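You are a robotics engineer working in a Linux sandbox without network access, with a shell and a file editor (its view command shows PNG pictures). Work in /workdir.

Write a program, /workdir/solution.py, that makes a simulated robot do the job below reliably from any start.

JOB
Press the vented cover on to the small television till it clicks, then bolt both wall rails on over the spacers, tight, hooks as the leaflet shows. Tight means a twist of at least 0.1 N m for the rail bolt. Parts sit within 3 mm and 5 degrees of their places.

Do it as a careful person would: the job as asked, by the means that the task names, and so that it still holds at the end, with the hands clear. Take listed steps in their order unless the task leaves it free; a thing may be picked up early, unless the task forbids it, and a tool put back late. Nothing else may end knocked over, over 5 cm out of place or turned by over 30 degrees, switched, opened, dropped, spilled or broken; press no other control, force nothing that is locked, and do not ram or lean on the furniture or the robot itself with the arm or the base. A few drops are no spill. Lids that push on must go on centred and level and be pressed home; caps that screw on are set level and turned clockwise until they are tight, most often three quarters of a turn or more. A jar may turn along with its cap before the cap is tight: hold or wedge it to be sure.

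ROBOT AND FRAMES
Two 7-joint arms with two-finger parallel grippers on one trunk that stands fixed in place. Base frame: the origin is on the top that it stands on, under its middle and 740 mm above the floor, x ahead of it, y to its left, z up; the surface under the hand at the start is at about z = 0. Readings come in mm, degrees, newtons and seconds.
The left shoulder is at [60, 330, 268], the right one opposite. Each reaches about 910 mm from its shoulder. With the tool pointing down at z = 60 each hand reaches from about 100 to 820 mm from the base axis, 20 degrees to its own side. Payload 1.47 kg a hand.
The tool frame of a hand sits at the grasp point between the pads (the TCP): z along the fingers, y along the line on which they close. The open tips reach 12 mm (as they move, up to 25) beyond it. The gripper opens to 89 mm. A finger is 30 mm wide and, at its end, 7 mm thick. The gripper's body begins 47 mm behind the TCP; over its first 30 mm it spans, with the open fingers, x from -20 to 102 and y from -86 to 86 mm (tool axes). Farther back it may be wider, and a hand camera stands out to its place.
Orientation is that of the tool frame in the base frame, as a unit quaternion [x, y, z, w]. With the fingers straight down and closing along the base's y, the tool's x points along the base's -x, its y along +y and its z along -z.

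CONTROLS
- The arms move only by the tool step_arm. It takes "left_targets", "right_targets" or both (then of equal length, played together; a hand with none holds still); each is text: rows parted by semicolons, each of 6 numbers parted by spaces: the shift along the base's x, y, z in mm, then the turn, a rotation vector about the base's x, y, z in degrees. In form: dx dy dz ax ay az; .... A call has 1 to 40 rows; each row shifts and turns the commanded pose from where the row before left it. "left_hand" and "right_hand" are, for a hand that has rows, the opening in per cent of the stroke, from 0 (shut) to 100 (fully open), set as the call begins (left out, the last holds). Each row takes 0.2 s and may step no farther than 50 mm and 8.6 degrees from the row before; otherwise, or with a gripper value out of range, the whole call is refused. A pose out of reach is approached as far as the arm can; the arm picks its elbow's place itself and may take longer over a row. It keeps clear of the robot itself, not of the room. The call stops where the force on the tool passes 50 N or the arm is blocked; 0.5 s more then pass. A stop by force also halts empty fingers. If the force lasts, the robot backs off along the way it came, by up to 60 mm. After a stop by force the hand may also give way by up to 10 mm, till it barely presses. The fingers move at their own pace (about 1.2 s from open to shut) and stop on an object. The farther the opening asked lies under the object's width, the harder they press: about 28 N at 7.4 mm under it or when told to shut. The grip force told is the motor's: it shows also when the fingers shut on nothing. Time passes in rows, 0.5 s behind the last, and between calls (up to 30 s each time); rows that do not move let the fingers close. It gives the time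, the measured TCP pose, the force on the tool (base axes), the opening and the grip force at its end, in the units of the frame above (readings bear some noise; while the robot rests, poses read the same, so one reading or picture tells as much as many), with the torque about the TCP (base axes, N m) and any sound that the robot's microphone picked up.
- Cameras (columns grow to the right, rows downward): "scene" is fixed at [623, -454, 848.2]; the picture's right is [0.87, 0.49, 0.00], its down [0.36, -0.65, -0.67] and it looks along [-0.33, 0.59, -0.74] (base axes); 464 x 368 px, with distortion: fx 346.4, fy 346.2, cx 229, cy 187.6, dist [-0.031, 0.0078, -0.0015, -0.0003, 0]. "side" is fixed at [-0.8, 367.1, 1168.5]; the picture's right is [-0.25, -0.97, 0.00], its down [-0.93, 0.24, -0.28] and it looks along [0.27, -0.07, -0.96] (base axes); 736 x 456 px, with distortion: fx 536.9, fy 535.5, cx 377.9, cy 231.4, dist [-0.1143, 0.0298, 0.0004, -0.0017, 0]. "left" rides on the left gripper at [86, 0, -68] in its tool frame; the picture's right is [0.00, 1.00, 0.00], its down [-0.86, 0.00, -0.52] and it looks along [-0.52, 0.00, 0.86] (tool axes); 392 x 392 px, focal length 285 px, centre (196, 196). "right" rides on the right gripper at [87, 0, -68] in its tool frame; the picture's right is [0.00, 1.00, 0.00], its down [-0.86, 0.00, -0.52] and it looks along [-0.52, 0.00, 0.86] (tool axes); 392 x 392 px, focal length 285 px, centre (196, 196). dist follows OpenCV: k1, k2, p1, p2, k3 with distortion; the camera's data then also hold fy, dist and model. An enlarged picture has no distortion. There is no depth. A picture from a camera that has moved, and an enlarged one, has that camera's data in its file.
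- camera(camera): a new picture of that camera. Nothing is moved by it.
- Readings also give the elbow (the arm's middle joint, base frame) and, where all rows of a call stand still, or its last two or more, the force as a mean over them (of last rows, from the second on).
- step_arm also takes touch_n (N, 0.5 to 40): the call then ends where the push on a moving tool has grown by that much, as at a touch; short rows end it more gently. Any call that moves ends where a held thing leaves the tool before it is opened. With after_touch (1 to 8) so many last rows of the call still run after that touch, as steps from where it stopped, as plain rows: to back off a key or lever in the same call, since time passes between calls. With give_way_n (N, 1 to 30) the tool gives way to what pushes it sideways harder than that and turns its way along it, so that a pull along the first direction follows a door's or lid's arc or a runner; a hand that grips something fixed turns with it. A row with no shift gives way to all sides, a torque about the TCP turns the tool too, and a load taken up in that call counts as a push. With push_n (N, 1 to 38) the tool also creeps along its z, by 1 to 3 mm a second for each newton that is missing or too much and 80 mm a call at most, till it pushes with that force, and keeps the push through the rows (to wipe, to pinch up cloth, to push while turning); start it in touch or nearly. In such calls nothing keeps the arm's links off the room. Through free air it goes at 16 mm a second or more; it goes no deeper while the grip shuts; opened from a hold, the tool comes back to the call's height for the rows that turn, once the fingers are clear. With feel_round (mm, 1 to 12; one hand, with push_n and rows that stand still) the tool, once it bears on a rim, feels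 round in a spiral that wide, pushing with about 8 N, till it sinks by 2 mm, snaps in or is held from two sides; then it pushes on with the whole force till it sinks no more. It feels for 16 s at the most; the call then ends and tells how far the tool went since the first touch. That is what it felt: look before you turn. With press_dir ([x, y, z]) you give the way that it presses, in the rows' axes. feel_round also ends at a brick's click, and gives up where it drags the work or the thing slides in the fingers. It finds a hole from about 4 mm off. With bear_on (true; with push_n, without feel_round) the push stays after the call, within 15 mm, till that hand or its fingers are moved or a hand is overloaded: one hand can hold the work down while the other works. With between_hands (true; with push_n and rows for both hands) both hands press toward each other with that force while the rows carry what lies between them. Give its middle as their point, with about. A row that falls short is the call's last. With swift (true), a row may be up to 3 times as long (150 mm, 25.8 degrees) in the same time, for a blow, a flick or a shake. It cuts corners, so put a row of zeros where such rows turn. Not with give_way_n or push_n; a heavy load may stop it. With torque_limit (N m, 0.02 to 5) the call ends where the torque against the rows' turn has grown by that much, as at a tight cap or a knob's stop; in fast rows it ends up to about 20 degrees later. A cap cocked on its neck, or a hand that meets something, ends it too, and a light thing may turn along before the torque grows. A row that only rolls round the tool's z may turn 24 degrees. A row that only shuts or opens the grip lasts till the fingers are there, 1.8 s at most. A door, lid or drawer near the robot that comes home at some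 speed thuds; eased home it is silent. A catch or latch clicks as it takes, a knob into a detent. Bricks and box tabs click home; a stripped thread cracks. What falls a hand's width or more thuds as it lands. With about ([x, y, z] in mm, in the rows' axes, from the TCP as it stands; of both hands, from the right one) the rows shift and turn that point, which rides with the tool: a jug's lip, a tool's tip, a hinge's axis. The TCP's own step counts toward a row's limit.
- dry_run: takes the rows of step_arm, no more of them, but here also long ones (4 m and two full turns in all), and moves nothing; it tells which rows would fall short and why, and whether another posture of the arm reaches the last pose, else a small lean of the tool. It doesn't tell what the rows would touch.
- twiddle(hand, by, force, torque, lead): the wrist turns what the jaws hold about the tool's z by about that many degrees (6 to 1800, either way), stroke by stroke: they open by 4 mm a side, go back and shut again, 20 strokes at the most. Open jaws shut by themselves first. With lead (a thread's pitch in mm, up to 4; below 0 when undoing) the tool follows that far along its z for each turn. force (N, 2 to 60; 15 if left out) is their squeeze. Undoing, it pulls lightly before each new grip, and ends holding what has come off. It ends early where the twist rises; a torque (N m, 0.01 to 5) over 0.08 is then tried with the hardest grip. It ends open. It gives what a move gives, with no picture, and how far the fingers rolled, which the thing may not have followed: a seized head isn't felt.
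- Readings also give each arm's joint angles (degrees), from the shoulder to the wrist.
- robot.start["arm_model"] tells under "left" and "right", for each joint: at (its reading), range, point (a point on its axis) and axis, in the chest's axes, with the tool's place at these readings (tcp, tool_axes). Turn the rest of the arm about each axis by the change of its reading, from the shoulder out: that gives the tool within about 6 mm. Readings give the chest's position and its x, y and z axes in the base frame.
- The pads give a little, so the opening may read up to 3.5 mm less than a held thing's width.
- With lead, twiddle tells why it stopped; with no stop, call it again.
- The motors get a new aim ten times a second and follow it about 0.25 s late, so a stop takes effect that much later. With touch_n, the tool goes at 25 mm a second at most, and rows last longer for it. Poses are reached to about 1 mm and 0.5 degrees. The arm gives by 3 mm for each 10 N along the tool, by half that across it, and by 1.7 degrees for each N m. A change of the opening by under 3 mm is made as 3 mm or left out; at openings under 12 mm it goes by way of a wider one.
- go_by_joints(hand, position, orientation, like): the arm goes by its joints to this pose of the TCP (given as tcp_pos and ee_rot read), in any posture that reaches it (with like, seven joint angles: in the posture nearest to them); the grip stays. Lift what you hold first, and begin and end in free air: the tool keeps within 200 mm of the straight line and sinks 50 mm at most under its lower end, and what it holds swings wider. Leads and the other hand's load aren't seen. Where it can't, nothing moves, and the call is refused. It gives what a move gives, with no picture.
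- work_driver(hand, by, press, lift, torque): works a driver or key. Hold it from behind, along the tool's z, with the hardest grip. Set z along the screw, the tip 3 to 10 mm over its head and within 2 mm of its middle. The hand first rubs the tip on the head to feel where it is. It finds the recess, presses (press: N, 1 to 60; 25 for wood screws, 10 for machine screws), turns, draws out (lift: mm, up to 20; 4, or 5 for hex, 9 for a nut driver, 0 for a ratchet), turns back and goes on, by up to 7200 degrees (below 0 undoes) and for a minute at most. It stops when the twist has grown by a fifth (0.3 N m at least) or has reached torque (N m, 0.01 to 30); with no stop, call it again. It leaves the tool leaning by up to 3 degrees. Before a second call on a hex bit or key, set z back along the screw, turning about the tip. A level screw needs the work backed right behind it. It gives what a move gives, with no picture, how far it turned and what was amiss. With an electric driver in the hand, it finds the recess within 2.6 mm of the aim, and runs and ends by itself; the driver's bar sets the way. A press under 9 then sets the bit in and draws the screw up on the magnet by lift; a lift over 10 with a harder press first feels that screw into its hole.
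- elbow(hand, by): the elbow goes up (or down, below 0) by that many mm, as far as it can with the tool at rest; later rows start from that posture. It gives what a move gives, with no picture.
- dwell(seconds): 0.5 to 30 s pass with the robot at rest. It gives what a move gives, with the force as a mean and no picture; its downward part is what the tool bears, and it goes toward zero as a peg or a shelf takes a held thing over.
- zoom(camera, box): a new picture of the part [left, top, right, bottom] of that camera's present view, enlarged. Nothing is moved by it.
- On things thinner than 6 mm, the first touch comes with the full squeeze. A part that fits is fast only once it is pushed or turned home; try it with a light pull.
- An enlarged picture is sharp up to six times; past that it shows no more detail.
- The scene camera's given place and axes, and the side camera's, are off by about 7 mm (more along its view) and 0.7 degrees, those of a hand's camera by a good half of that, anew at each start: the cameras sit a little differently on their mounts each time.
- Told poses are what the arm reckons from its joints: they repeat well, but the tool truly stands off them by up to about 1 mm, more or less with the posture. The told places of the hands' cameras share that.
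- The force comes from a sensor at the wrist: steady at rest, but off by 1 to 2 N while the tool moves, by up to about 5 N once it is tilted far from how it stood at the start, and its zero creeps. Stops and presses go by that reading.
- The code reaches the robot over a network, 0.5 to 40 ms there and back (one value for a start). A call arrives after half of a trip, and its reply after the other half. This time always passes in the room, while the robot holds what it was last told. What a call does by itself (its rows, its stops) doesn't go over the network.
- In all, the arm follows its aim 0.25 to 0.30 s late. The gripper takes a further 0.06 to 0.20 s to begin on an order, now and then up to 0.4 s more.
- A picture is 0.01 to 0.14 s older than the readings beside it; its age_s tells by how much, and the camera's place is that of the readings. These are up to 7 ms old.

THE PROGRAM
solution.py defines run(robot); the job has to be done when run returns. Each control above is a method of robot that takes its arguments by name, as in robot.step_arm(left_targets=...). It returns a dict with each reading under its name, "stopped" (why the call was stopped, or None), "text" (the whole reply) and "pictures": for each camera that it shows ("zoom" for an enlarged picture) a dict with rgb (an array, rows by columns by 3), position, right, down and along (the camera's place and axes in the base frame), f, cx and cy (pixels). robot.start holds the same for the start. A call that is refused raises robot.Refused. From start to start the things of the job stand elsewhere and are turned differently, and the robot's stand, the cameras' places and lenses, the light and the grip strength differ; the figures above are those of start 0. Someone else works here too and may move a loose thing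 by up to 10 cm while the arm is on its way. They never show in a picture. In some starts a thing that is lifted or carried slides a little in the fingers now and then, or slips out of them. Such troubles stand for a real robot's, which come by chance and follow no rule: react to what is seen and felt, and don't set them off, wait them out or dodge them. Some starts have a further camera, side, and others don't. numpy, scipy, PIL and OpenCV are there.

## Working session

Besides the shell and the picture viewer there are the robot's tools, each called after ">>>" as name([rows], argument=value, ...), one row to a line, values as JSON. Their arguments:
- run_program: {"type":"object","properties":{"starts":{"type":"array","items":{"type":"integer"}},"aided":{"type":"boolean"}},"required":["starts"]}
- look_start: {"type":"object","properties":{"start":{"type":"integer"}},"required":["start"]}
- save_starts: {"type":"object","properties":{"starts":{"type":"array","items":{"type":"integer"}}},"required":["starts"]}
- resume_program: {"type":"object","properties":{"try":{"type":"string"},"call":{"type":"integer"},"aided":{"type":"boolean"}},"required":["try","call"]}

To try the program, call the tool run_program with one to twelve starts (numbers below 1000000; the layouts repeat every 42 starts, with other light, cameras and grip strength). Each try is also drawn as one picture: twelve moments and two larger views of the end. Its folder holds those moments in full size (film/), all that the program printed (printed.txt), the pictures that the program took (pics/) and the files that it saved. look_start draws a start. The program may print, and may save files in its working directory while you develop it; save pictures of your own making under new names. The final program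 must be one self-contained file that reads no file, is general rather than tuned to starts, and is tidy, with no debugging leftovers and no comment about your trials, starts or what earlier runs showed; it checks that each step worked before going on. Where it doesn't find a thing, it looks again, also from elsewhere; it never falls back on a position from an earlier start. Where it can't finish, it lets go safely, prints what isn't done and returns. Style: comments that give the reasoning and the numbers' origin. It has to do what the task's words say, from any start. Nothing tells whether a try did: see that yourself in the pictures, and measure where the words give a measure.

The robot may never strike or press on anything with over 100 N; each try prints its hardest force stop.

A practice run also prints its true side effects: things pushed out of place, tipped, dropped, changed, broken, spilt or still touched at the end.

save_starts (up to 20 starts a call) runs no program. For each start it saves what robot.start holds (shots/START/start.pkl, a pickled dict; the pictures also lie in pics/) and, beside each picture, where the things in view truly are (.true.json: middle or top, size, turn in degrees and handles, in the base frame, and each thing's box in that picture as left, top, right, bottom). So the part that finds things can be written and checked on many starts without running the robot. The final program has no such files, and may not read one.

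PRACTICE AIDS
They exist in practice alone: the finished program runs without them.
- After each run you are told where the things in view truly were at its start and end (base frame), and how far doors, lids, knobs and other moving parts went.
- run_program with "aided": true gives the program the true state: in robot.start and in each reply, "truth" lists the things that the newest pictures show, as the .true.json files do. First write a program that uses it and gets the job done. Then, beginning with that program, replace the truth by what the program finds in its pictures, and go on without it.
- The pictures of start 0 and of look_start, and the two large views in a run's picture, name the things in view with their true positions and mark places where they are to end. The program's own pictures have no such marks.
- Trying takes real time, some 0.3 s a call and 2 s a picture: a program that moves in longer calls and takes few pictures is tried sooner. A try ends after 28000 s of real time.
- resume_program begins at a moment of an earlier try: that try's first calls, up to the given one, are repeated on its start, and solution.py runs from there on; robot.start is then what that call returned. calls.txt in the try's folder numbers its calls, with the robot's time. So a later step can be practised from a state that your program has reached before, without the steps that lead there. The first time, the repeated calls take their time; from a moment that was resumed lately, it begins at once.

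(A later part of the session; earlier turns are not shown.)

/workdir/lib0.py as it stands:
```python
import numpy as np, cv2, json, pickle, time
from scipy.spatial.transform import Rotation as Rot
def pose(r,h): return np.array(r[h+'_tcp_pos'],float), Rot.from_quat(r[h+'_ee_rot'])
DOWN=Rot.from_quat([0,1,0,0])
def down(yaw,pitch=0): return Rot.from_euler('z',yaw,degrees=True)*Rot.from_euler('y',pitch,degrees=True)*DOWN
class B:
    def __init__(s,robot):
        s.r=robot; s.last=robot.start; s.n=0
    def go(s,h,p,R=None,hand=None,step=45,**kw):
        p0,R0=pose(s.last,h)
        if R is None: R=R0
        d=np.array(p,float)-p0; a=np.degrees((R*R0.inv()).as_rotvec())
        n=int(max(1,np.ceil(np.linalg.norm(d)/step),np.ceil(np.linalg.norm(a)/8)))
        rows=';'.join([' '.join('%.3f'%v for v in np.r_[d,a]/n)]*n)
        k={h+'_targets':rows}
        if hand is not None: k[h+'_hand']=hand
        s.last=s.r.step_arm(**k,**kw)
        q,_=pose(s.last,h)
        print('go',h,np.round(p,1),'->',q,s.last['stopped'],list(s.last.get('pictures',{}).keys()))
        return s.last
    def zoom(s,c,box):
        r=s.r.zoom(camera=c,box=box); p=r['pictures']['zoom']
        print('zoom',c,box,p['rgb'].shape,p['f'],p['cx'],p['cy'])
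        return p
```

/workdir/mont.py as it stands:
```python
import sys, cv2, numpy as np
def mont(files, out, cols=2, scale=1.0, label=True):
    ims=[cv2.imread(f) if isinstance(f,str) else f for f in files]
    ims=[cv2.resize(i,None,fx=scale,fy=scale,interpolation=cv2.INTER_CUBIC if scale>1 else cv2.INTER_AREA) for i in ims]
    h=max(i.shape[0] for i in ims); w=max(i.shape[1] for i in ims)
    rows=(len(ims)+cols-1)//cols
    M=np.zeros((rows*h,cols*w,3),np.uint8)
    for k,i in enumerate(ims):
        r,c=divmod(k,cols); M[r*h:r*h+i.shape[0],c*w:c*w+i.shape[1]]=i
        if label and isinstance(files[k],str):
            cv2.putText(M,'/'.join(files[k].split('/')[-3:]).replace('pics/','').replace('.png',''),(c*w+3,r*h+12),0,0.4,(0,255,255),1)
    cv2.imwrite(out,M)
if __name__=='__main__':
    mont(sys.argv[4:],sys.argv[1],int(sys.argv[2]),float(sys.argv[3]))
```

>>> run_program(starts=[0], aided=true)

```text
start 0: the program ran to its end; ended at 9 s after 18 calls; force stops 0; side effects: none; picture: runs/004_start0/film.png
truly, at the start (base frame, mm): rail spacer middle [448.0, 501.0, 7.0], turned 147.0 degrees; rail spacer middle [109.0, 399.0, 7.0], turned 117.0 degrees; rail spacer middle [419.0, 715.0, 7.0], turned -97.0 degrees; rail spacer middle [370.0, 727.0, 7.0], turned -1.0 degrees; short wall rail middle [330.0, -80.0, 13.0], turned -88.0 degrees; short wall rail middle [283.0, -153.0, 13.0], turned -103.0 degrees; vented cover middle [309.0, 559.0, 19.0], turned 98.0 degrees; rail bolt middle [227.0, -310.0, 13.0], turned 180.0 degrees; rail bolt middle [169.0, 4.0, 13.0], turned 62.0 degrees; rail bolt middle [477.0, -190.0, 13.0], turned 119.0 degrees; rail bolt middle [152.0, -133.0, 13.0], turned 131.0 degrees; electric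 cross screwdriver middle [620.0, -105.0, 159.0], turned -119.0 degrees; small television middle [357.0, 210.0, 33.0], turned -90.0 degrees; cross screwdriver middle [544.0, 583.0, 15.0], turned -82.0 degrees; leaflet middle [631.0, 210.0, 133.0], turned -90.0 degrees; tool block middle [621.0, -106.0, 35.0], turned -119.0 degrees
truly, at the end (base frame, mm): rail spacer middle [448.0, 501.0, 7.0], turned 147.0 degrees; rail spacer middle [419.0, 715.0, 7.0], turned -97.0 degrees; rail spacer middle [370.0, 727.0, 7.0], turned -1.0 degrees; short wall rail middle [330.0, -80.0, 13.0], turned -88.0 degrees; short wall rail middle [283.0, -153.0, 13.0], turned -103.0 degrees; vented cover middle [309.0, 559.0, 19.0], turned 98.0 degrees; rail bolt middle [227.0, -310.0, 13.0], turned 180.0 degrees; rail bolt middle [169.0, 4.0, 13.0], turned 62.0 degrees; rail bolt middle [477.0, -190.0, 13.0], turned 119.0 degrees; rail bolt middle [152.0, -133.0, 13.0], turned 131.0 degrees; cross screwdriver middle [544.0, 583.0, 15.0], turned -82.0 degrees; electric cross screwdriver middle [620.0, -105.0, 159.0], turned -119.0 degrees; tool block middle [621.0, -106.0, 35.0], turned -119.0 degrees; small television middle [357.0, 210.0, 33.0], turned -90.0 degrees; leaflet middle [631.0, 210.0, 133.0], turned -90.0 degrees
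g: 88.8
right_finger_force: 0.1
right_joint angles: [44.7, 4.5, 4.7, 101.1, -0.4, 74.3, -130.5]
right_elbow: [110.0, -274.0, 556.0]
chest position: [-0.0, 0.0, 268.0]
chest axes: [[1.0, -0.0002, 0.0], [0.0002, 1.0, 0.0], [0.0, 0.0, 1.0]]
go right [330 210 330] -> [329.8 209.2 329.5] None []
time: 1.4
left_tcp_pos: [377.5, 517.5, 308.5]
left_ee_rot: [0.0, 1.0, 0.0, 0.0]
left_ft_force: [0.0, 0.1, 0.0]
left_wrist_torque: [-0.02, 0.0, 0.0]
left_opening: 88.8
left_finger_force: 0.1
left_joint angles: [-45.2, -22.0, 12.1, 124.9, 4.7, 76.7, 145.0]
left_elbow: [24.1, 278.0, 559.0]
right_tcp_pos: [329.8, 209.2, 329.5]
right_ee_rot: [0.001, 1.0, 0.0, 0.001]
right_ft_force: [-0.2, -0.1, -0.1]
right_wrist_torque: [0.02, -0.04, -0.01]
right_opening: 88.8
right_finger_force: 0.1
right_joint angles: [56.1, 28.3, 11.5, 62.6, -5.6, 89.5, -113.6]
right_elbow: [153.8, -170.9, 502.0]
right joints allow a turn about the tool's z of: [300.0, -60.0]
chest position: [-0.0, 0.0, 268.0]
chest axes: [[1.0, 0.0, 0.0], [0.0, 1.0, 0.0], [0.0, 0.0, 1.0]]
dict_keys(['stopped', 'text', 'time', 'left_tcp_pos', 'left_ee_rot', 'left_ft_force', 'left_wrist_torque', 'left_opening', 'left_finger_force', 'left_joint angles', 'left_elbow', 'right_tcp_pos', 'right_ee_rot', 'right_ft_force', 'right_wrist_torque', 'right_opening', 'right_finger_force', 'right_joint angles', 'right_elbow', "right joints allow a turn about the tool's z of", 'chest position', 'chest axes', 'truth', 'pictures'])
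zoom right [0, 0, 392, 392] (392, 392, 3) 284.6 196.0 196.0
zoom right [98, 0, 294, 196] (392, 392, 3) 569.1 196.0 392.0
go right [330 210 330] -> [330.  210.3 331. ] None []
zoom right [0, 0, 392, 392] (392, 392, 3) 284.6 196.0 196.0
zoom right [40, 100, 170, 230] (392, 392, 3) 858.1 470.4 289.5
zoom right [130, 100, 260, 230] (392, 392, 3) 858.1 199.0 289.5
zoom right [220, 100, 350, 230] (392, 392, 3) 858.1 -72.4 289.5
zoom right [40, 190, 170, 320] (392, 392, 3) 858.1 470.4 18.1
zoom right [130, 190, 260, 320] (392, 392, 3) 858.1 199.0 18.1
zoom right [220, 190, 350, 320] (392, 392, 3) 858.1 -72.4 18.1
go right [400 210 200] -> [394.1 210.9 209.8] None []
zoom right [0, 0, 392, 392] (392, 392, 3) 284.6 196.0 196.0
go right [ 380 -120  260] -> [ 379.2 -121.7  261.1] None []
zoom right [0, 0, 392, 392] (392, 392, 3) 284.6 196.0 196.0
go left [380 560 200] -> [380.3 560.3 200.5] None []
zoom left [0, 0, 392, 392] (392, 392, 3) 284.6 196.0 196.0
taken dict_keys(['stopped', 'text', 'taken', 'truth', 'pictures'])
```

```bash
cd /workdir; ls runs/004_start0 runs/004_start0/*/; cat runs/004_start0/calls.txt; python3 mont.py v/a.png 4 1 $(ls runs/004_start0/pics/*.png | grep -v 000_)
```

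```text
runs/004_start0:
calls.txt
film
film.png
pics
printed.txt
solution.py

runs/004_start0/film/:
00_0s.png
01_0s.png
02_0s.png
03_5s.png
04_5s.png
05_5s.png
06_5s.png
07_5s.png
08_5s.png
09_9s.png
10_9s.png
11_9s.png

runs/004_start0/pics/:
000_left.json
000_left.png
000_right.json
000_right.png
000_scene.json
000_scene.png
000_side.json
000_side.png
002_zoom.json
002_zoom.png
003_zoom.json
003_zoom.png
005_zoom.json
005_zoom.png
006_zoom.json
006_zoom.png
007_zoom.json
007_zoom.png
008_zoom.json
008_zoom.png
009_zoom.json
009_zoom.png
010_zoom.json
010_zoom.png
011_zoom.json
011_zoom.png
014_zoom.json
014_zoom.png
016_zoom.json
016_zoom.png
018_zoom.json
018_zoom.png
019_left.json
019_left.png
1 1.4 s step_arm
2 1.4 s zoom
3 1.5 s zoom
4 2.8 s step_arm
5 2.9 s zoom
6 2.9 s zoom
7 2.9 s zoom
8 2.9 s zoom
9 3.0 s zoom
10 3.0 s zoom
11 3.0 s zoom
12 5.2 s step_arm
13 5.2 s zoom
14 7.6 s step_arm
15 7.6 s zoom
16 9.0 s step_arm
17 9.0 s zoom
18 9.1 s camera
```

View /workdir/v/a.png

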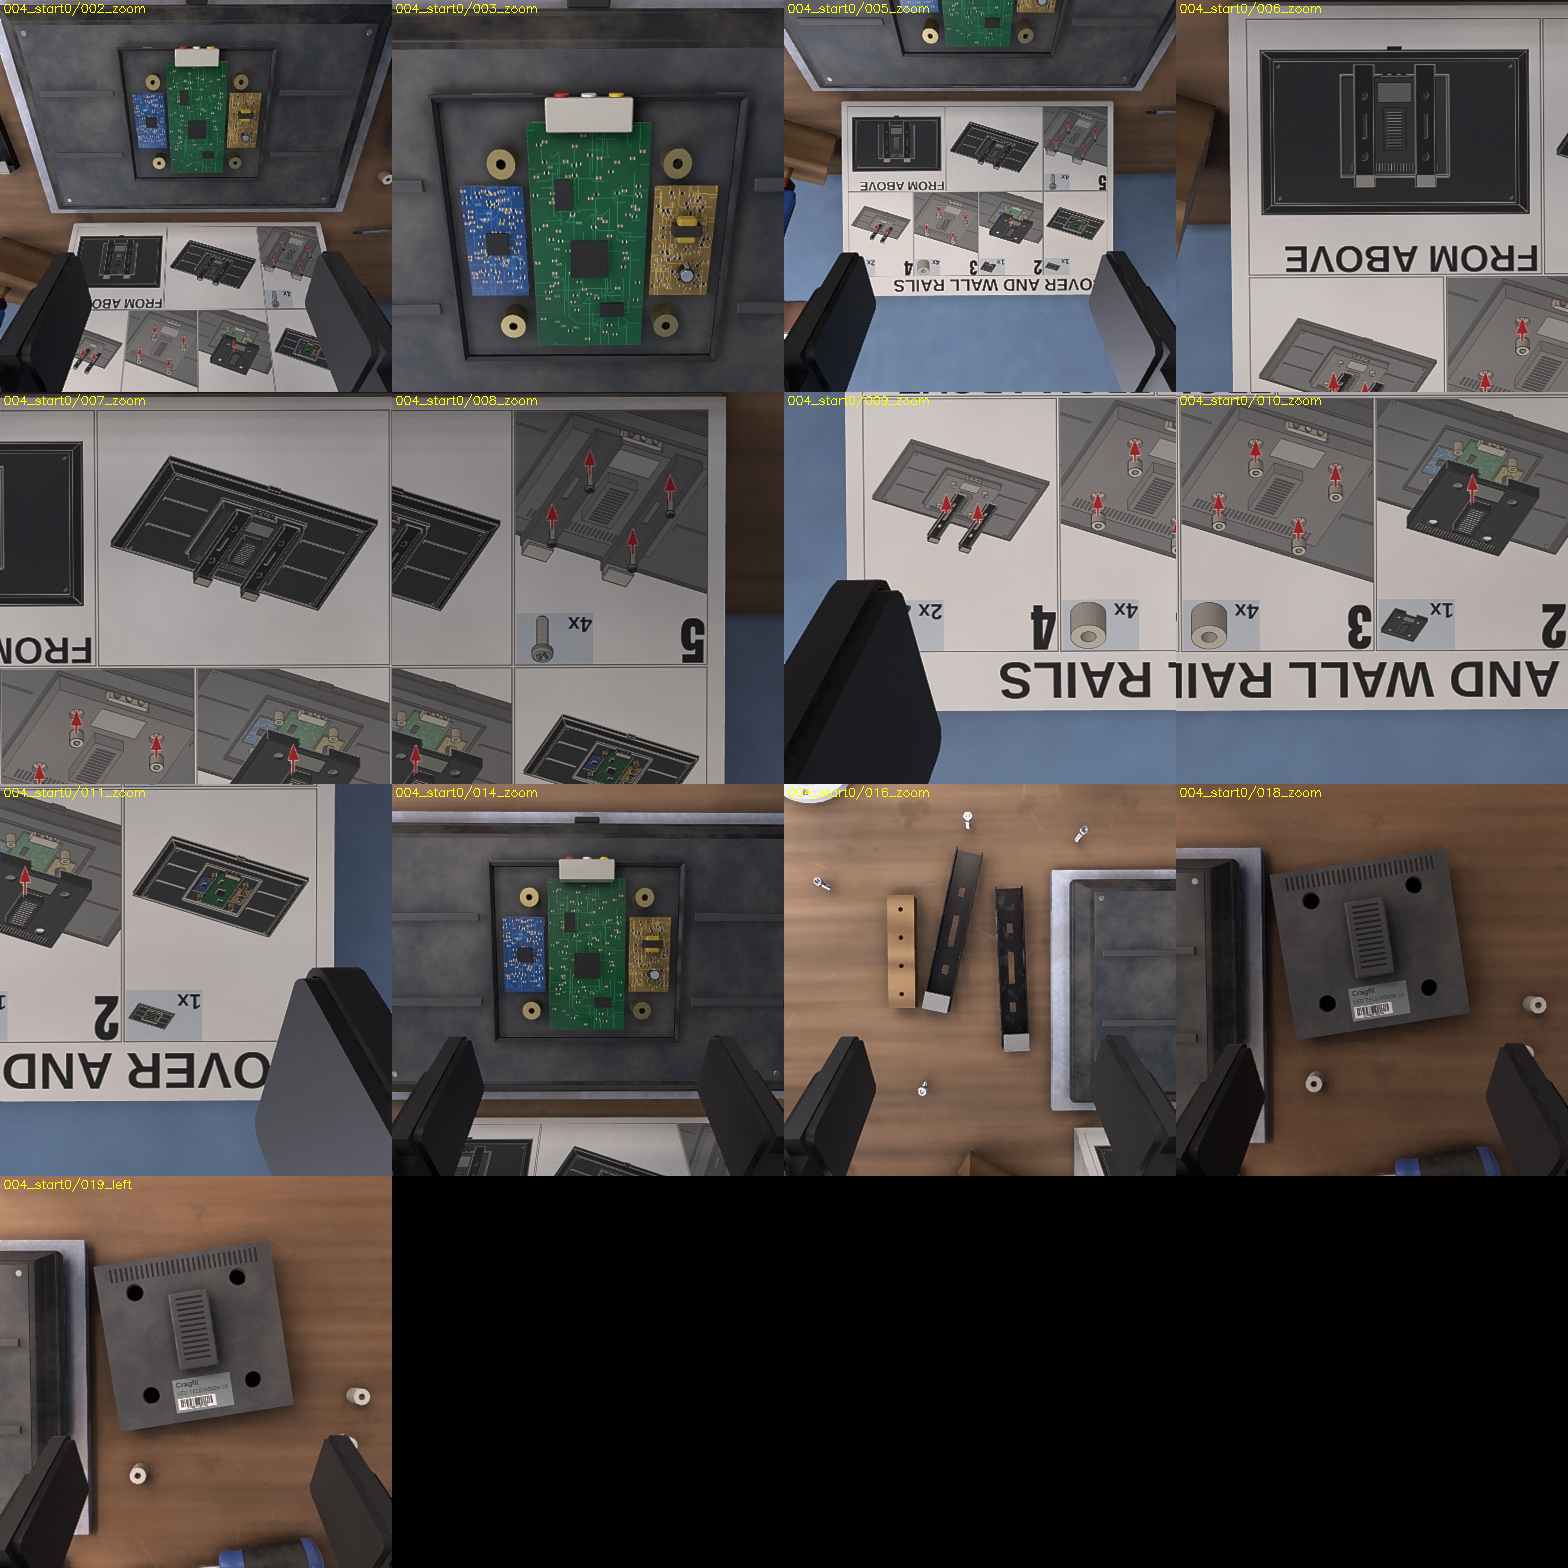

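```bash
cd /workdir; cat >> lib0.py <<'E'
CAMP=np.array([86.5,0,-68.]); CAMA=np.array([-0.517,0,0.856])
def view(b,h,target,dist,yaw,pitch,size=None,hand=None):
    """put the camera's axis through target (a bit above picture centre), pitch=31 looks straight down"""
    R=down(yaw,pitch)
    p=np.array(target,float)-R.apply(CAMA)*dist-R.apply(CAMP)
    b.go(h,p,R,hand=hand)
    if size: return zat(b,h,target,size)
def zat(b,h,target,size):
    p,R=pose(b.last,h)
    v=R.inv().apply(np.array(target,float)-p)-CAMP
    z=v@CAMA; u=196+284.6*v[1]/z; w=196+284.6*(v@np.array([-0.856,0,-0.517]))/z
    s=max(33,284.6*size/z/2)
    u=np.clip(u,s,392-s); w=np.clip(w,s,392-s)
    return b.zoom(h,[int(round(x)) for x in (u-s,w-s,u-s+int(2*s),w-s+int(2*s))])
E
cat lib0.py > solution.py; cat >> solution.py <<'E'
def run(robot):
    b=B(robot)
    # leaflet details
    b.go('right',[330,210,330],down(0,-30))
    b.zoom('right',[80,125,146,191])
    b.zoom('right',[175,118,245,188])
    b.zoom('right',[258,104,324,170])
    b.go('right',[330,-60,330],down(0,0))
    # rail
    view(b,'right',[330,-80,10],230,0,31,220)
    zat(b,'right',[280,-82,2],70); zat(b,'right',[380,-78,2],70)
    view(b,'right',[330,-80,10],260,90,-10,230)
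    zat(b,'right',[400,-78,10],70);zat(b,'right',[260,-82,10],70)
    view(b,'right',[330,-80,10],260,0,-10,150)
    zat(b,'right',[230,-83,10],60)
    # bolt
    view(b,'right',[477,-190,13],190,0,31,40)
    view(b,'right',[477,-190,13],210,0,-20,40)
    # driver
    b.go('right',[400,-200,300],down(0,0))
    view(b,'right',[620,-105,130],330,20,-35,280)
    zat(b,'right',[620,-105,95],90)
    b.go('right',[450,-200,330],down(0,0))
    b.go('right',[580,-105,310],down(0,0))
    zat(b,'right',[620,-105,200],90)
    b.go('right',[400,-200,300],down(0,0))
    # cover, spacer
    view(b,'left',[309,559,24],250,0,31,220)
    view(b,'left',[309,559,24],250,0,-10,220)
    zat(b,'left',[250,500,24],60)
    view(b,'left',[309,559,24],250,-90,-10,220)
    view(b,'left',[448,501,7],190,0,31,40)
    view(b,'left',[448,501,7],210,0,-15,40)
    b.go('left',[380,450,250],down(0,0))
    view(b,'left',[357,210,50],260,-90,-5,220)
    zat(b,'left',[407,260,50],70)
E
```

```text
(no output)
```

>>> run_program(starts=[0], aided=true)

```text
start 0: the program ran to its end; ended at 41 s after 43 calls; force stops 0; side effects: none; picture: runs/005_start0/film.png
truly, at the start (base frame, mm): rail spacer middle [448.0, 501.0, 7.0], turned 147.0 degrees; rail spacer middle [109.0, 399.0, 7.0], turned 117.0 degrees; rail spacer middle [419.0, 715.0, 7.0], turned -97.0 degrees; rail spacer middle [370.0, 727.0, 7.0], turned -1.0 degrees; short wall rail middle [330.0, -80.0, 13.0], turned -88.0 degrees; short wall rail middle [283.0, -153.0, 13.0], turned -103.0 degrees; vented cover middle [309.0, 559.0, 19.0], turned 98.0 degrees; rail bolt middle [227.0, -310.0, 13.0], turned 180.0 degrees; rail bolt middle [169.0, 4.0, 13.0], turned 62.0 degrees; rail bolt middle [477.0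, -190.0, 13.0], turned 119.0 degrees; rail bolt middle [152.0, -133.0, 13.0], turned 131.0 degrees; electric cross screwdriver middle [620.0, -105.0, 159.0], turned -119.0 degrees; small television middle [357.0, 210.0, 33.0], turned -90.0 degrees; cross screwdriver middle [544.0, 583.0, 15.0], turned -82.0 degrees; leaflet middle [631.0, 210.0, 133.0], turned -90.0 degrees; tool block middle [621.0, -106.0, 35.0], turned -119.0 degrees
truly, at the end (base frame, mm): rail spacer middle [448.0, 501.0, 7.0], turned 147.0 degrees; rail spacer middle [109.0, 399.0, 7.0], turned 117.0 degrees; rail spacer middle [419.0, 715.0, 7.0], turned -97.0 degrees; rail spacer middle [370.0, 727.0, 7.0], turned -1.0 degrees; short wall rail middle [330.0, -80.0, 13.0], turned -88.0 degrees; short wall rail middle [283.0, -153.0, 13.0], turned -103.0 degrees; vented cover middle [309.0, 559.0, 19.0], turned 98.0 degrees; rail bolt middle [227.0, -310.0, 13.0], turned 180.0 degrees; rail bolt middle [169.0, 4.0, 13.0], turned 62.0 degrees; rail bolt middle [477.0, -190.0, 13.0], turned 119.0 degrees; rail bolt middle [152.0, -133.0, 13.0], turned 131.0 degrees; small television middle [357.0, 210.0, 33.0], turned -90.0 degrees; electric cross screwdriver middle [620.0, -105.0, 159.0], turned -119.0 degrees; leaflet middle [631.0, 210.0, 133.0], turned -90.0 degrees; way bar (green end pushed in: it drives in; red: o middle [616.0, -103.0, 108.0], slid to 5.0 (shut -5.0, open 5.0); electric cross screwdriver shaft middle [620.0, -105.0, 55.0], turned to 0.0 degrees (shut 0.0, open 360.0)
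truly, parts that move: way bar (green end pushed in: it drives in; red: o slides from -5 (shut) to 5 (open) mm: 5 at the start, 5 to 5 on the way, 5 at the end; electric cross screwdriver shaft turns from 0 (shut) to 360 (open) degrees: 0 at the start, 0 to 0 on the way, 0 at the end
1593.5 117.6 436.8
zoom right [258, 104, 324, 170] (392, 392, 3) 1690.1 -368.2 546.4
go right [330 -60 330] -> [328.4 -58.4 330.3] None []
go right [368.6 -80.  137.2] -> [369.2 -80.9 136.5] None []
zoom right [61, 60, 333, 332] (392, 392, 3) 410.1 194.6 196.0
zoom right [153, 95, 236, 178] (392, 392, 3) 1343.9 203.1 477.0
zoom right [158, 215, 241, 298] (392, 392, 3) 1343.9 179.5 -89.7
go right [ 330.  -154.   153.9] -> [ 331.1 -149.9  153. ] None []
zoom right [72, 68, 326, 322] (392, 392, 3) 439.2 191.4 197.5
zoom right [85, 163, 161, 239] (392, 392, 3) 1467.7 572.5 170.2
zoom right [238, 150, 316, 228] (392, 392, 3) 1430.1 -211.1 231.2
go right [256.  -80.  153.9] -> [256.1 -79.5 154.4] None []
zoom right [113, 114, 276, 277] (392, 392, 3) 684.3 199.6 197.2
zoom right [146, 41, 233, 128] (392, 392, 3) 1282.1 225.3 698.4
go right [ 515.7 -190.   100.2] -> [ 515.5 -190.4  100.9] None []
zoom right [163, 164, 229, 230] (392, 392, 3) 1690.1 196.0 190.1
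go right [ 418.  -190.   110.5] -> [ 418.7 -189.8  110.5] None []
zoom right [163, 162, 229, 228] (392, 392, 3) 1690.1 196.0 201.9
go right [ 400 -200  300] -> [ 399.8 -199.3  300.2] None []
go right [ 439.7 -170.6  257.4] -> [ 439.8 -171.3  257.6] None []
zoom right [76, 76, 317, 317] (392, 392, 3) 462.8 195.2 195.2
zoom right [160, 133, 234, 207] (392, 392, 3) 1507.4 190.7 333.7
go right [ 450 -200  330] -> [ 449.6 -199.4  330.1] None []
go right [ 580 -105  310] -> [ 580.3 -105.5  309.7] None []
zoom right [139, 159, 256, 276] (392, 392, 3) 953.4 191.0 124.0
go right [ 400 -200  300] -> [ 399.9 -200.   300. ] None []
go left [347.6 559.  171.2] -> [347.5 559.7 171.2] None []
zoom left [71, 70, 321, 320] (392, 392, 3) 446.2 196.0 197.6
go left [241.5 559.  160.4] -> [241.2 558.9 160.2] None []
zoom left [70, 71, 320, 321] (392, 392, 3) 446.2 197.6 196.0
zoom left [75, 96, 155, 176] (392, 392, 3) 1394.3 592.9 490.0
go left [309.  626.5 160.4] -> [310.2 625.6 159.3] None []
zoom left [68, 70, 319, 321] (392, 392, 3) 444.4 199.9 196.8
go left [486.7 501.   94.2] -> [486.6 500.6  95.8] None []
zoom left [163, 164, 229, 230] (392, 392, 3) 1690.1 196.0 190.1
go left [397.8 501.  109.2] -> [397.9 501.3 109.1] None []
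zoom left [163, 163, 229, 229] (392, 392, 3) 1690.1 196.0 196.0
go left [380 450 250] -> [379.  450.1 248.7] None []
go left [357.  271.2 199.8] -> [358.2 271.5 200.5] None []
zoom left [75, 76, 314, 315] (392, 392, 3) 466.7 198.5 196.8
zoom left [213, 104, 299, 190] (392, 392, 3) 1297.1 -77.5 419.3
```

```bash
cd /workdir; L=($(ls runs/005_start0/pics/*.png | grep -v 000_)); python3 mont.py v/a.png 4 1 ${L[@]:0:12};  python3 mont.py v/b.png 4 1 ${L[@]:12:12}
```

```text
(no output)
```

View /workdir/v/a.png

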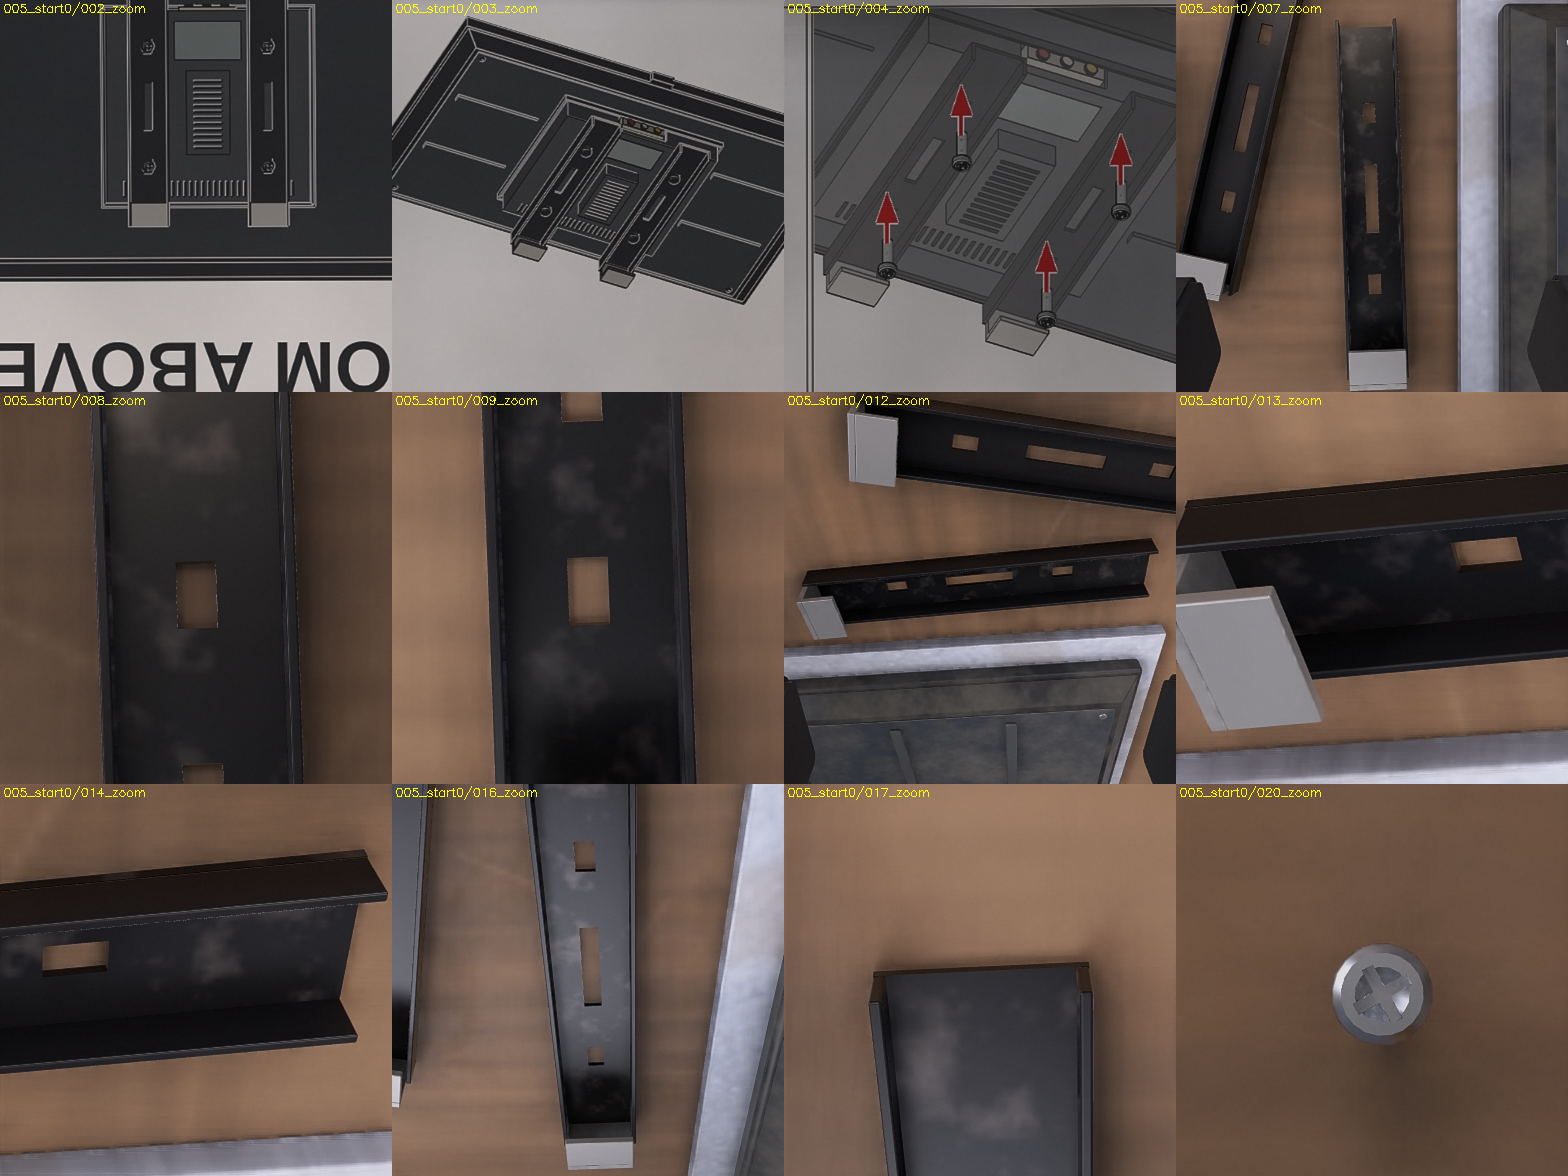

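View /workdir/v/b.png

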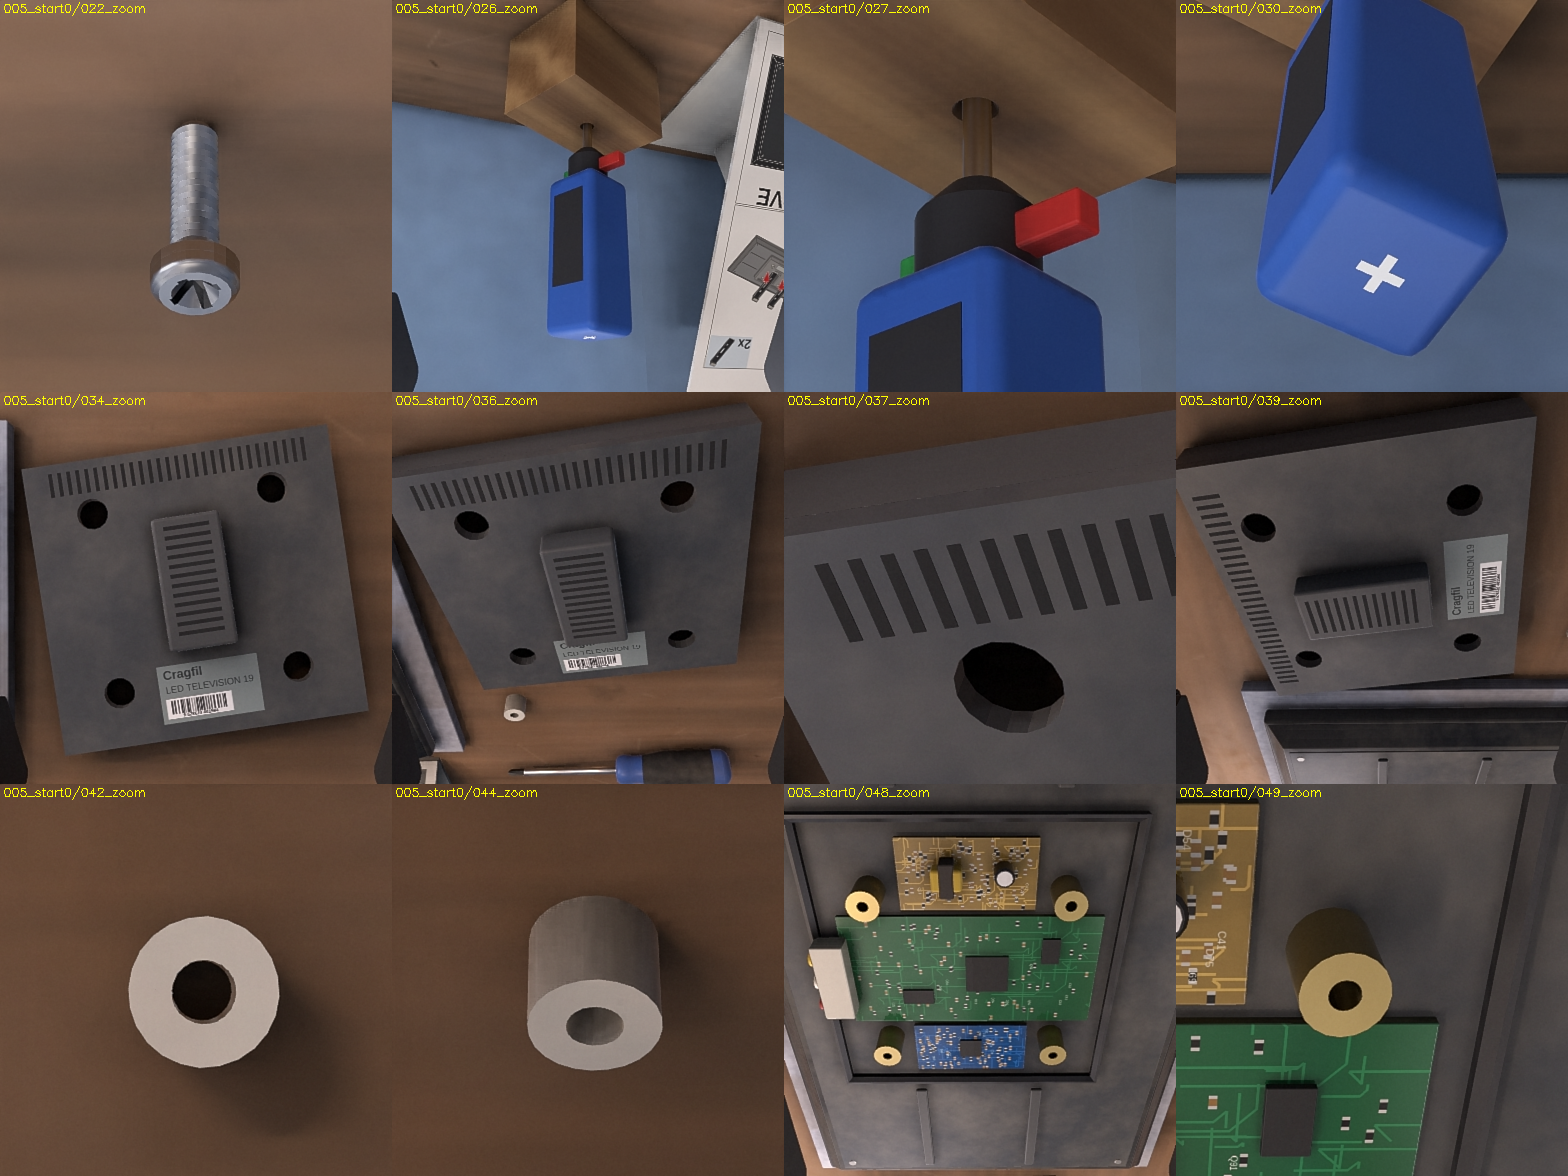

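```bash
cd /workdir; cat lib0.py > solution.py; cat >> solution.py <<'E'
def run(robot):
    b=B(robot)
    b.go('right',[350,-50,150],down(0))
    def st(rows,**kw):
        r=robot.step_arm(right_targets=rows,**kw); b.last=r
        print(rows[:40].ljust(42),r['time'],r['right_tcp_pos'],r['right_ee_rot'],r['right_opening'],r['right_ft_force'],r['stopped'])
        return r
    for i in range(3): st('0 0 0 0 0 0')
    for i in range(4): st('0.3 0 0 0 0 0')
    for i in range(4): st('0 -0.3 0 0 0 0')
    for i in range(3): st('0 0 -1 0 0 0')
    st('10 0 0 0 0 0'); st('0 0 0 0 0 0'); st('-10 0 0 0 0 0'); st('0 0 0 0 0 0')
    st('40 0 0 0 0 0;40 0 0 0 0 0'); st('0 0 0 0 0 0'); st('-40 0 0 0 0 0;-40 0 0 0 0 0;0 0 0 0 0 0;0 0 0 0 0 0'); st('0 0 0 0 0 0')
    r=robot.dwell(seconds=1); print(r['text'])
    for rows in ('0 300 0 0 0 0;0 200 0 0 0 0','-200 -200 -100 0 0 0','0 0 0 0 0 170;0 0 0 0 0 170','0 0 0 0 0 -170','10 0 0 0 0 0','0 600 150 0 0 0'):
        r=robot.dry_run(right_targets=rows); print(rows,{k:v for k,v in r.items() if k not in('truth',)})
    for o in (50,30,20,10,0,15,100):
        r=st('0 0 0 0 0 0',right_hand=o); print(r['right_finger_force'])
        robot.camera(camera='right')
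E
```

```text
(no output)
```

>>> run_program(starts=[0])

```text
start 0: the program ran to its end; ended at 30 s after 44 calls; force stops 0; side effects: none; picture: runs/006_start0/film.png
truly, at the start (base frame, mm): rail spacer middle [448.0, 501.0, 7.0], turned 147.0 degrees; rail spacer middle [109.0, 399.0, 7.0], turned 117.0 degrees; rail spacer middle [419.0, 715.0, 7.0], turned -97.0 degrees; rail spacer middle [370.0, 727.0, 7.0], turned -1.0 degrees; short wall rail middle [330.0, -80.0, 13.0], turned -88.0 degrees; short wall rail middle [283.0, -153.0, 13.0], turned -103.0 degrees; vented cover middle [309.0, 559.0, 19.0], turned 98.0 degrees; rail bolt middle [227.0, -310.0, 13.0], turned 180.0 degrees; rail bolt middle [169.0, 4.0, 13.0], turned 62.0 degrees; rail bolt middle [477.0, -190.0, 13.0], turned 119.0 degrees; rail bolt middle [152.0, -133.0, 13.0], turned 131.0 degrees; electric cross screwdriver middle [620.0, -105.0, 159.0], turned -119.0 degrees; small television middle [357.0, 210.0, 33.0], turned -90.0 degrees; cross screwdriver middle [544.0, 583.0, 15.0], turned -82.0 degrees; leaflet middle [631.0, 210.0, 133.0], turned -90.0 degrees; tool block middle [621.0, -106.0, 35.0], turned -119.0 degrees
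truly, at the end (base frame, mm): rail spacer middle [448.0, 501.0, 7.0], turned 147.0 degrees; rail spacer middle [419.0, 715.0, 7.0], turned -97.0 degrees; rail spacer middle [370.0, 727.0, 7.0], turned -1.0 degrees; short wall rail middle [330.0, -80.0, 13.0], turned -88.0 degrees; short wall rail middle [283.0, -153.0, 13.0], turned -103.0 degrees; vented cover middle [309.0, 559.0, 19.0], turned 98.0 degrees; rail bolt middle [227.0, -310.0, 13.0], turned 180.0 degrees; rail bolt middle [169.0, 4.0, 13.0], turned 62.0 degrees; rail bolt middle [477.0, -190.0, 13.0], turned 119.0 degrees; rail bolt middle [152.0, -133.0, 13.0], turned 131.0 degrees; electric cross screwdriver middle [620.0, -105.0, 159.0], turned -119.0 degrees; small television middle [357.0, 210.0, 33.0], turned -90.0 degrees; tool block middle [621.0, -106.0, 35.0], turned -119.0 degrees; cross screwdriver middle [544.0, 583.0, 15.0], turned -82.0 degrees; leaflet middle [631.0, 210.0, 133.0], turned -90.0 degrees
e from here)', 'right hand would fall short': 'row 2 (row 2: the arm is stretched; short by 128.0 mm and 0.0 degrees; no clear posture reaches the last pose from here)', 'pictures': {}}
-200 -200 -100 0 0 0 {'stopped': None, 'text': 'right hand would fall short: row 1 (row 1: joint 2, 4 at its end (1 is at the shoulder); short by 46.0 mm and 0.0 degrees; no clear posture reaches the last pose from here)', 'right hand would fall short': 'row 1 (row 1: joint 2, 4 at its end (1 is at the shoulder); short by 46.0 mm and 0.0 degrees; no clear posture reaches the last pose from here)', 'pictures': {}}
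0 0 0 0 0 170;0 0 0 0 0 170 {'stopped': None, 'text': 'right hand would fall short: row 1, 2 (row 1: joint 2, 7 at its end (1 is at the shoulder); short by 2.0 mm and 74.0 degrees; another posture of the arm reaches the last pose)', 'right hand would fall short': 'row 1, 2 (row 1: joint 2, 7 at its end (1 is at the shoulder); short by 2.0 mm and 74.0 degrees; another posture of the arm reaches the last pose)', 'pictures': {}}
0 0 0 0 0 -170 {'stopped': None, 'text': 'every row is in reach', 'every row is in reach': '', 'pictures': {}}
10 0 0 0 0 0 {'stopped': None, 'text': 'every row is in reach', 'every row is in reach': '', 'pictures': {}}
0 600 150 0 0 0 {'stopped': None, 'text': 'right hand would fall short: row 1 (row 1: the arm is stretched; short by 261.0 mm and 0.0 degrees; no clear posture reaches the last pose from here)', 'right hand would fall short': 'row 1 (row 1: the arm is stretched; short by 261.0 mm and 0.0 degrees; no clear posture reaches the last pose from here)', 'pictures': {}}
0 0 0 0 0 0                                22.6 [350.8, -51.6, 146.7] [0.0, 1.0, 0.001, 0.001] 44.4 [0.0, -0.2, 0.1] None
0.1
0 0 0 0 0 0                                23.8 [350.8, -51.6, 146.7] [0.0, 1.0, 0.001, 0.001] 26.4 [0.1, -0.2, 0.1] None
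0.1
0 0 0 0 0 0                                24.8 [350.8, -51.6, 146.7] [0.0, 1.0, 0.001, 0.001] 17.7 [0.0, -0.2, 0.1] None
0.0
0 0 0 0 0 0                                26.0 [350.8, -51.6, 146.6] [0.0, 1.0, 0.001, 0.001] 9.3 [0.1, -0.3, 0.1] None
0.0
0 0 0 0 0 0                                27.2 [350.8, -51.6, 146.6] [0.0, 1.0, 0.001, 0.001] 0.0 [0.1, -0.3, 0.1] None
22.0
0 0 0 0 0 0                                28.4 [350.8, -51.6, 146.6] [0.0, 1.0, 0.001, 0.001] 12.9 [0.1, -0.3, 0.1] None
0.1
0 0 0 0 0 0                                30.2 [350.8, -51.6, 146.5] [0.0, 1.0, 0.001, 0.001] 88.8 [0.0, -0.2, 0.2] None
0.1
```

```bash
cd /workdir; head -52 runs/006_start0/printed.txt | cut -c1-200;  python3 mont.py v/a.png 4 1 $(ls runs/006_start0/pics/*.png | grep -v 000_)
```

```text
go right [350 -50 150] -> [349.5 -50.3 150.1] None []
0 0 0 0 0 0                                2.2 [349.4, -50.2, 150.0] [0.0, 1.0, 0.001, 0.001] 88.8 [-0.1, 0.0, 0.3] None
0 0 0 0 0 0                                2.9 [349.4, -50.1, 150.0] [0.0, 1.0, 0.001, 0.001] 88.8 [-0.1, 0.0, 0.1] None
0 0 0 0 0 0                                3.7 [349.4, -50.1, 150.0] [0.0, 1.0, 0.001, 0.001] 88.8 [0.0, 0.0, 0.3] None
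0.3 0 0 0 0 0                              4.5 [349.4, -50.2, 150.0] [0.0, 1.0, 0.001, 0.001] 88.8 [0.0, 0.0, 0.2] None
0.3 0 0 0 0 0                              5.3 [349.4, -50.2, 150.0] [0.0, 1.0, 0.001, 0.001] 88.8 [0.0, 0.0, 0.3] None
0.3 0 0 0 0 0                              6.0 [350.3, -49.5, 150.1] [0.0, 1.0, 0.001, 0.001] 88.8 [0.1, -0.1, 0.1] None
0.3 0 0 0 0 0                              6.8 [351.0, -50.6, 150.0] [0.0, 1.0, 0.001, 0.001] 88.8 [0.1, -0.1, 0.0] None
0 -0.3 0 0 0 0                             7.6 [350.9, -50.4, 150.1] [0.0, 1.0, 0.001, 0.001] 88.8 [0.1, -0.2, 0.0] None
0 -0.3 0 0 0 0                             8.3 [350.9, -50.4, 150.0] [0.0, 1.0, 0.001, 0.001] 88.8 [0.1, -0.2, 0.0] None
0 -0.3 0 0 0 0                             9.1 [350.9, -50.4, 150.0] [0.0, 1.0, 0.001, 0.001] 88.8 [0.1, -0.1, 0.1] None
0 -0.3 0 0 0 0                             9.9 [351.4, -51.1, 150.0] [0.0, 1.0, 0.001, 0.001] 88.8 [0.1, -0.2, 0.2] None
0 0 -1 0 0 0                               10.7 [350.6, -51.7, 149.0] [0.0, 1.0, 0.001, 0.001] 88.8 [-0.2, -0.4, 0.0] None
0 0 -1 0 0 0                               11.4 [350.4, -51.5, 148.0] [0.0, 1.0, 0.001, 0.001] 88.8 [0.1, -0.2, 0.2] None
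0 0 -1 0 0 0                               12.2 [350.6, -51.6, 146.7] [0.0, 1.0, 0.001, 0.001] 88.8 [0.0, -0.1, 0.2] None
10 0 0 0 0 0                               13.0 [361.1, -51.0, 146.5] [0.0, 1.0, 0.001, 0.001] 88.8 [0.1, -0.3, 0.0] None
0 0 0 0 0 0                                13.8 [360.6, -51.1, 146.8] [0.0, 1.0, 0.001, 0.001] 88.8 [0.1, -0.4, 0.1] None
-10 0 0 0 0 0                              14.6 [350.5, -51.4, 146.5] [0.0, 1.0, 0.001, 0.002] 88.8 [0.0, -0.1, 0.1] None
0 0 0 0 0 0                                15.3 [350.7, -51.4, 146.5] [0.0, 1.0, 0.001, 0.001] 88.8 [0.0, -0.1, 0.1] None
40 0 0 0 0 0;40 0 0 0 0 0                  16.4 [431.1, -51.2, 146.5] [0.0, 1.0, 0.0, 0.001] 88.8 [0.0, -0.2, 0.3] None
0 0 0 0 0 0                                17.2 [430.6, -51.1, 146.6] [0.0, 1.0, 0.001, 0.001] 88.8 [0.0, -0.2, 0.3] None
-40 0 0 0 0 0;-40 0 0 0 0 0;0 0 0 0 0 0;   18.6 [350.9, -51.9, 146.7] [0.0, 1.0, 0.001, 0.002] 88.8 [0.2, -0.1, 0.2] None
0 0 0 0 0 0                                19.4 [351.0, -51.8, 146.7] [0.0, 1.0, 0.001, 0.001] 88.8 [0.2, 0.0, 0.2] None
time: 20.9
left_tcp_pos: [377.6, 517.4, 308.4]
left_ee_rot: [0.0, 1.0, -0.001, 0.0]
left_ft_force: [0.1, -0.1, 0.0]
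left_mean force: [0.0, -0.06, 0.0]
left_wrist_torque: [0.02, 0.01, 0.0]
left_opening: 88.8
left_finger_force: 0.1
left_joint angles: [-45.1, -22.0, 12.1, 124.9, 4.7, 76.7, 145.1]
left_elbow: [24.1, 278.0, 559.0]
right_tcp_pos: [351.0, -51.8, 146.7]
right_ee_rot: [0.0, 1.0, 0.001, 0.001]
right_ft_force: [0.1, -0.1, 0.0]
right_mean force: [0.12, -0.14, 0.12]
right_wrist_torque: [0.02, 0.02, -0.01]
right_opening: 88.8
right_finger_force: 0.1
right_joint angles: [40.4, -6.4, 3.3, 138.4, 0.4, 47.8, -136.7]
right_elbow: [73.1, -315.2, 565.0]
chest position: [-0.0, 0.0, 268.0]
chest axes: [[1.0, 0.0, 0.0], [0.0, 1.0, 0.0], [0.0, 0.0, 1.0]]
0 300 0 0 0 0;0 200 0 0 0 0 {'stopped': None, 'text': 'right hand would fall short: row 2 (row 2: the arm is stretched; short by 128.0 mm and 0.0 degrees; no clear posture reaches the last pose from h
-200 -200 -100 0 0 0 {'stopped': None, 'text': 'right hand would fall short: row 1 (row 1: joint 2, 4 at its end (1 is at the shoulder); short by 46.0 mm and 0.0 degrees; no clear posture reaches the 
0 0 0 0 0 170;0 0 0 0 0 170 {'stopped': None, 'text': 'right hand would fall short: row 1, 2 (row 1: joint 2, 7 at its end (1 is at the shoulder); short by 2.0 mm and 74.0 degrees; another posture of 
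0 0 0 0 0 -170 {'stopped': None, 'text': 'every row is in reach', 'every row is in reach': '', 'pictures': {}}
10 0 0 0 0 0 {'stopped': None, 'text': 'every row is in reach', 'every row is in reach': '', 'pictures': {}}
0 600 150 0 0 0 {'stopped': None, 'text': 'right hand would fall short: row 1 (row 1: the arm is stretched; short by 261.0 mm and 0.0 degrees; no clear posture reaches the last pose from here)', 'righ
0 0 0 0 0 0                                22.6 [350.8, -51.6, 146.7] [0.0, 1.0, 0.001, 0.001] 44.4 [0.0, -0.2, 0.1] None
0.1
```

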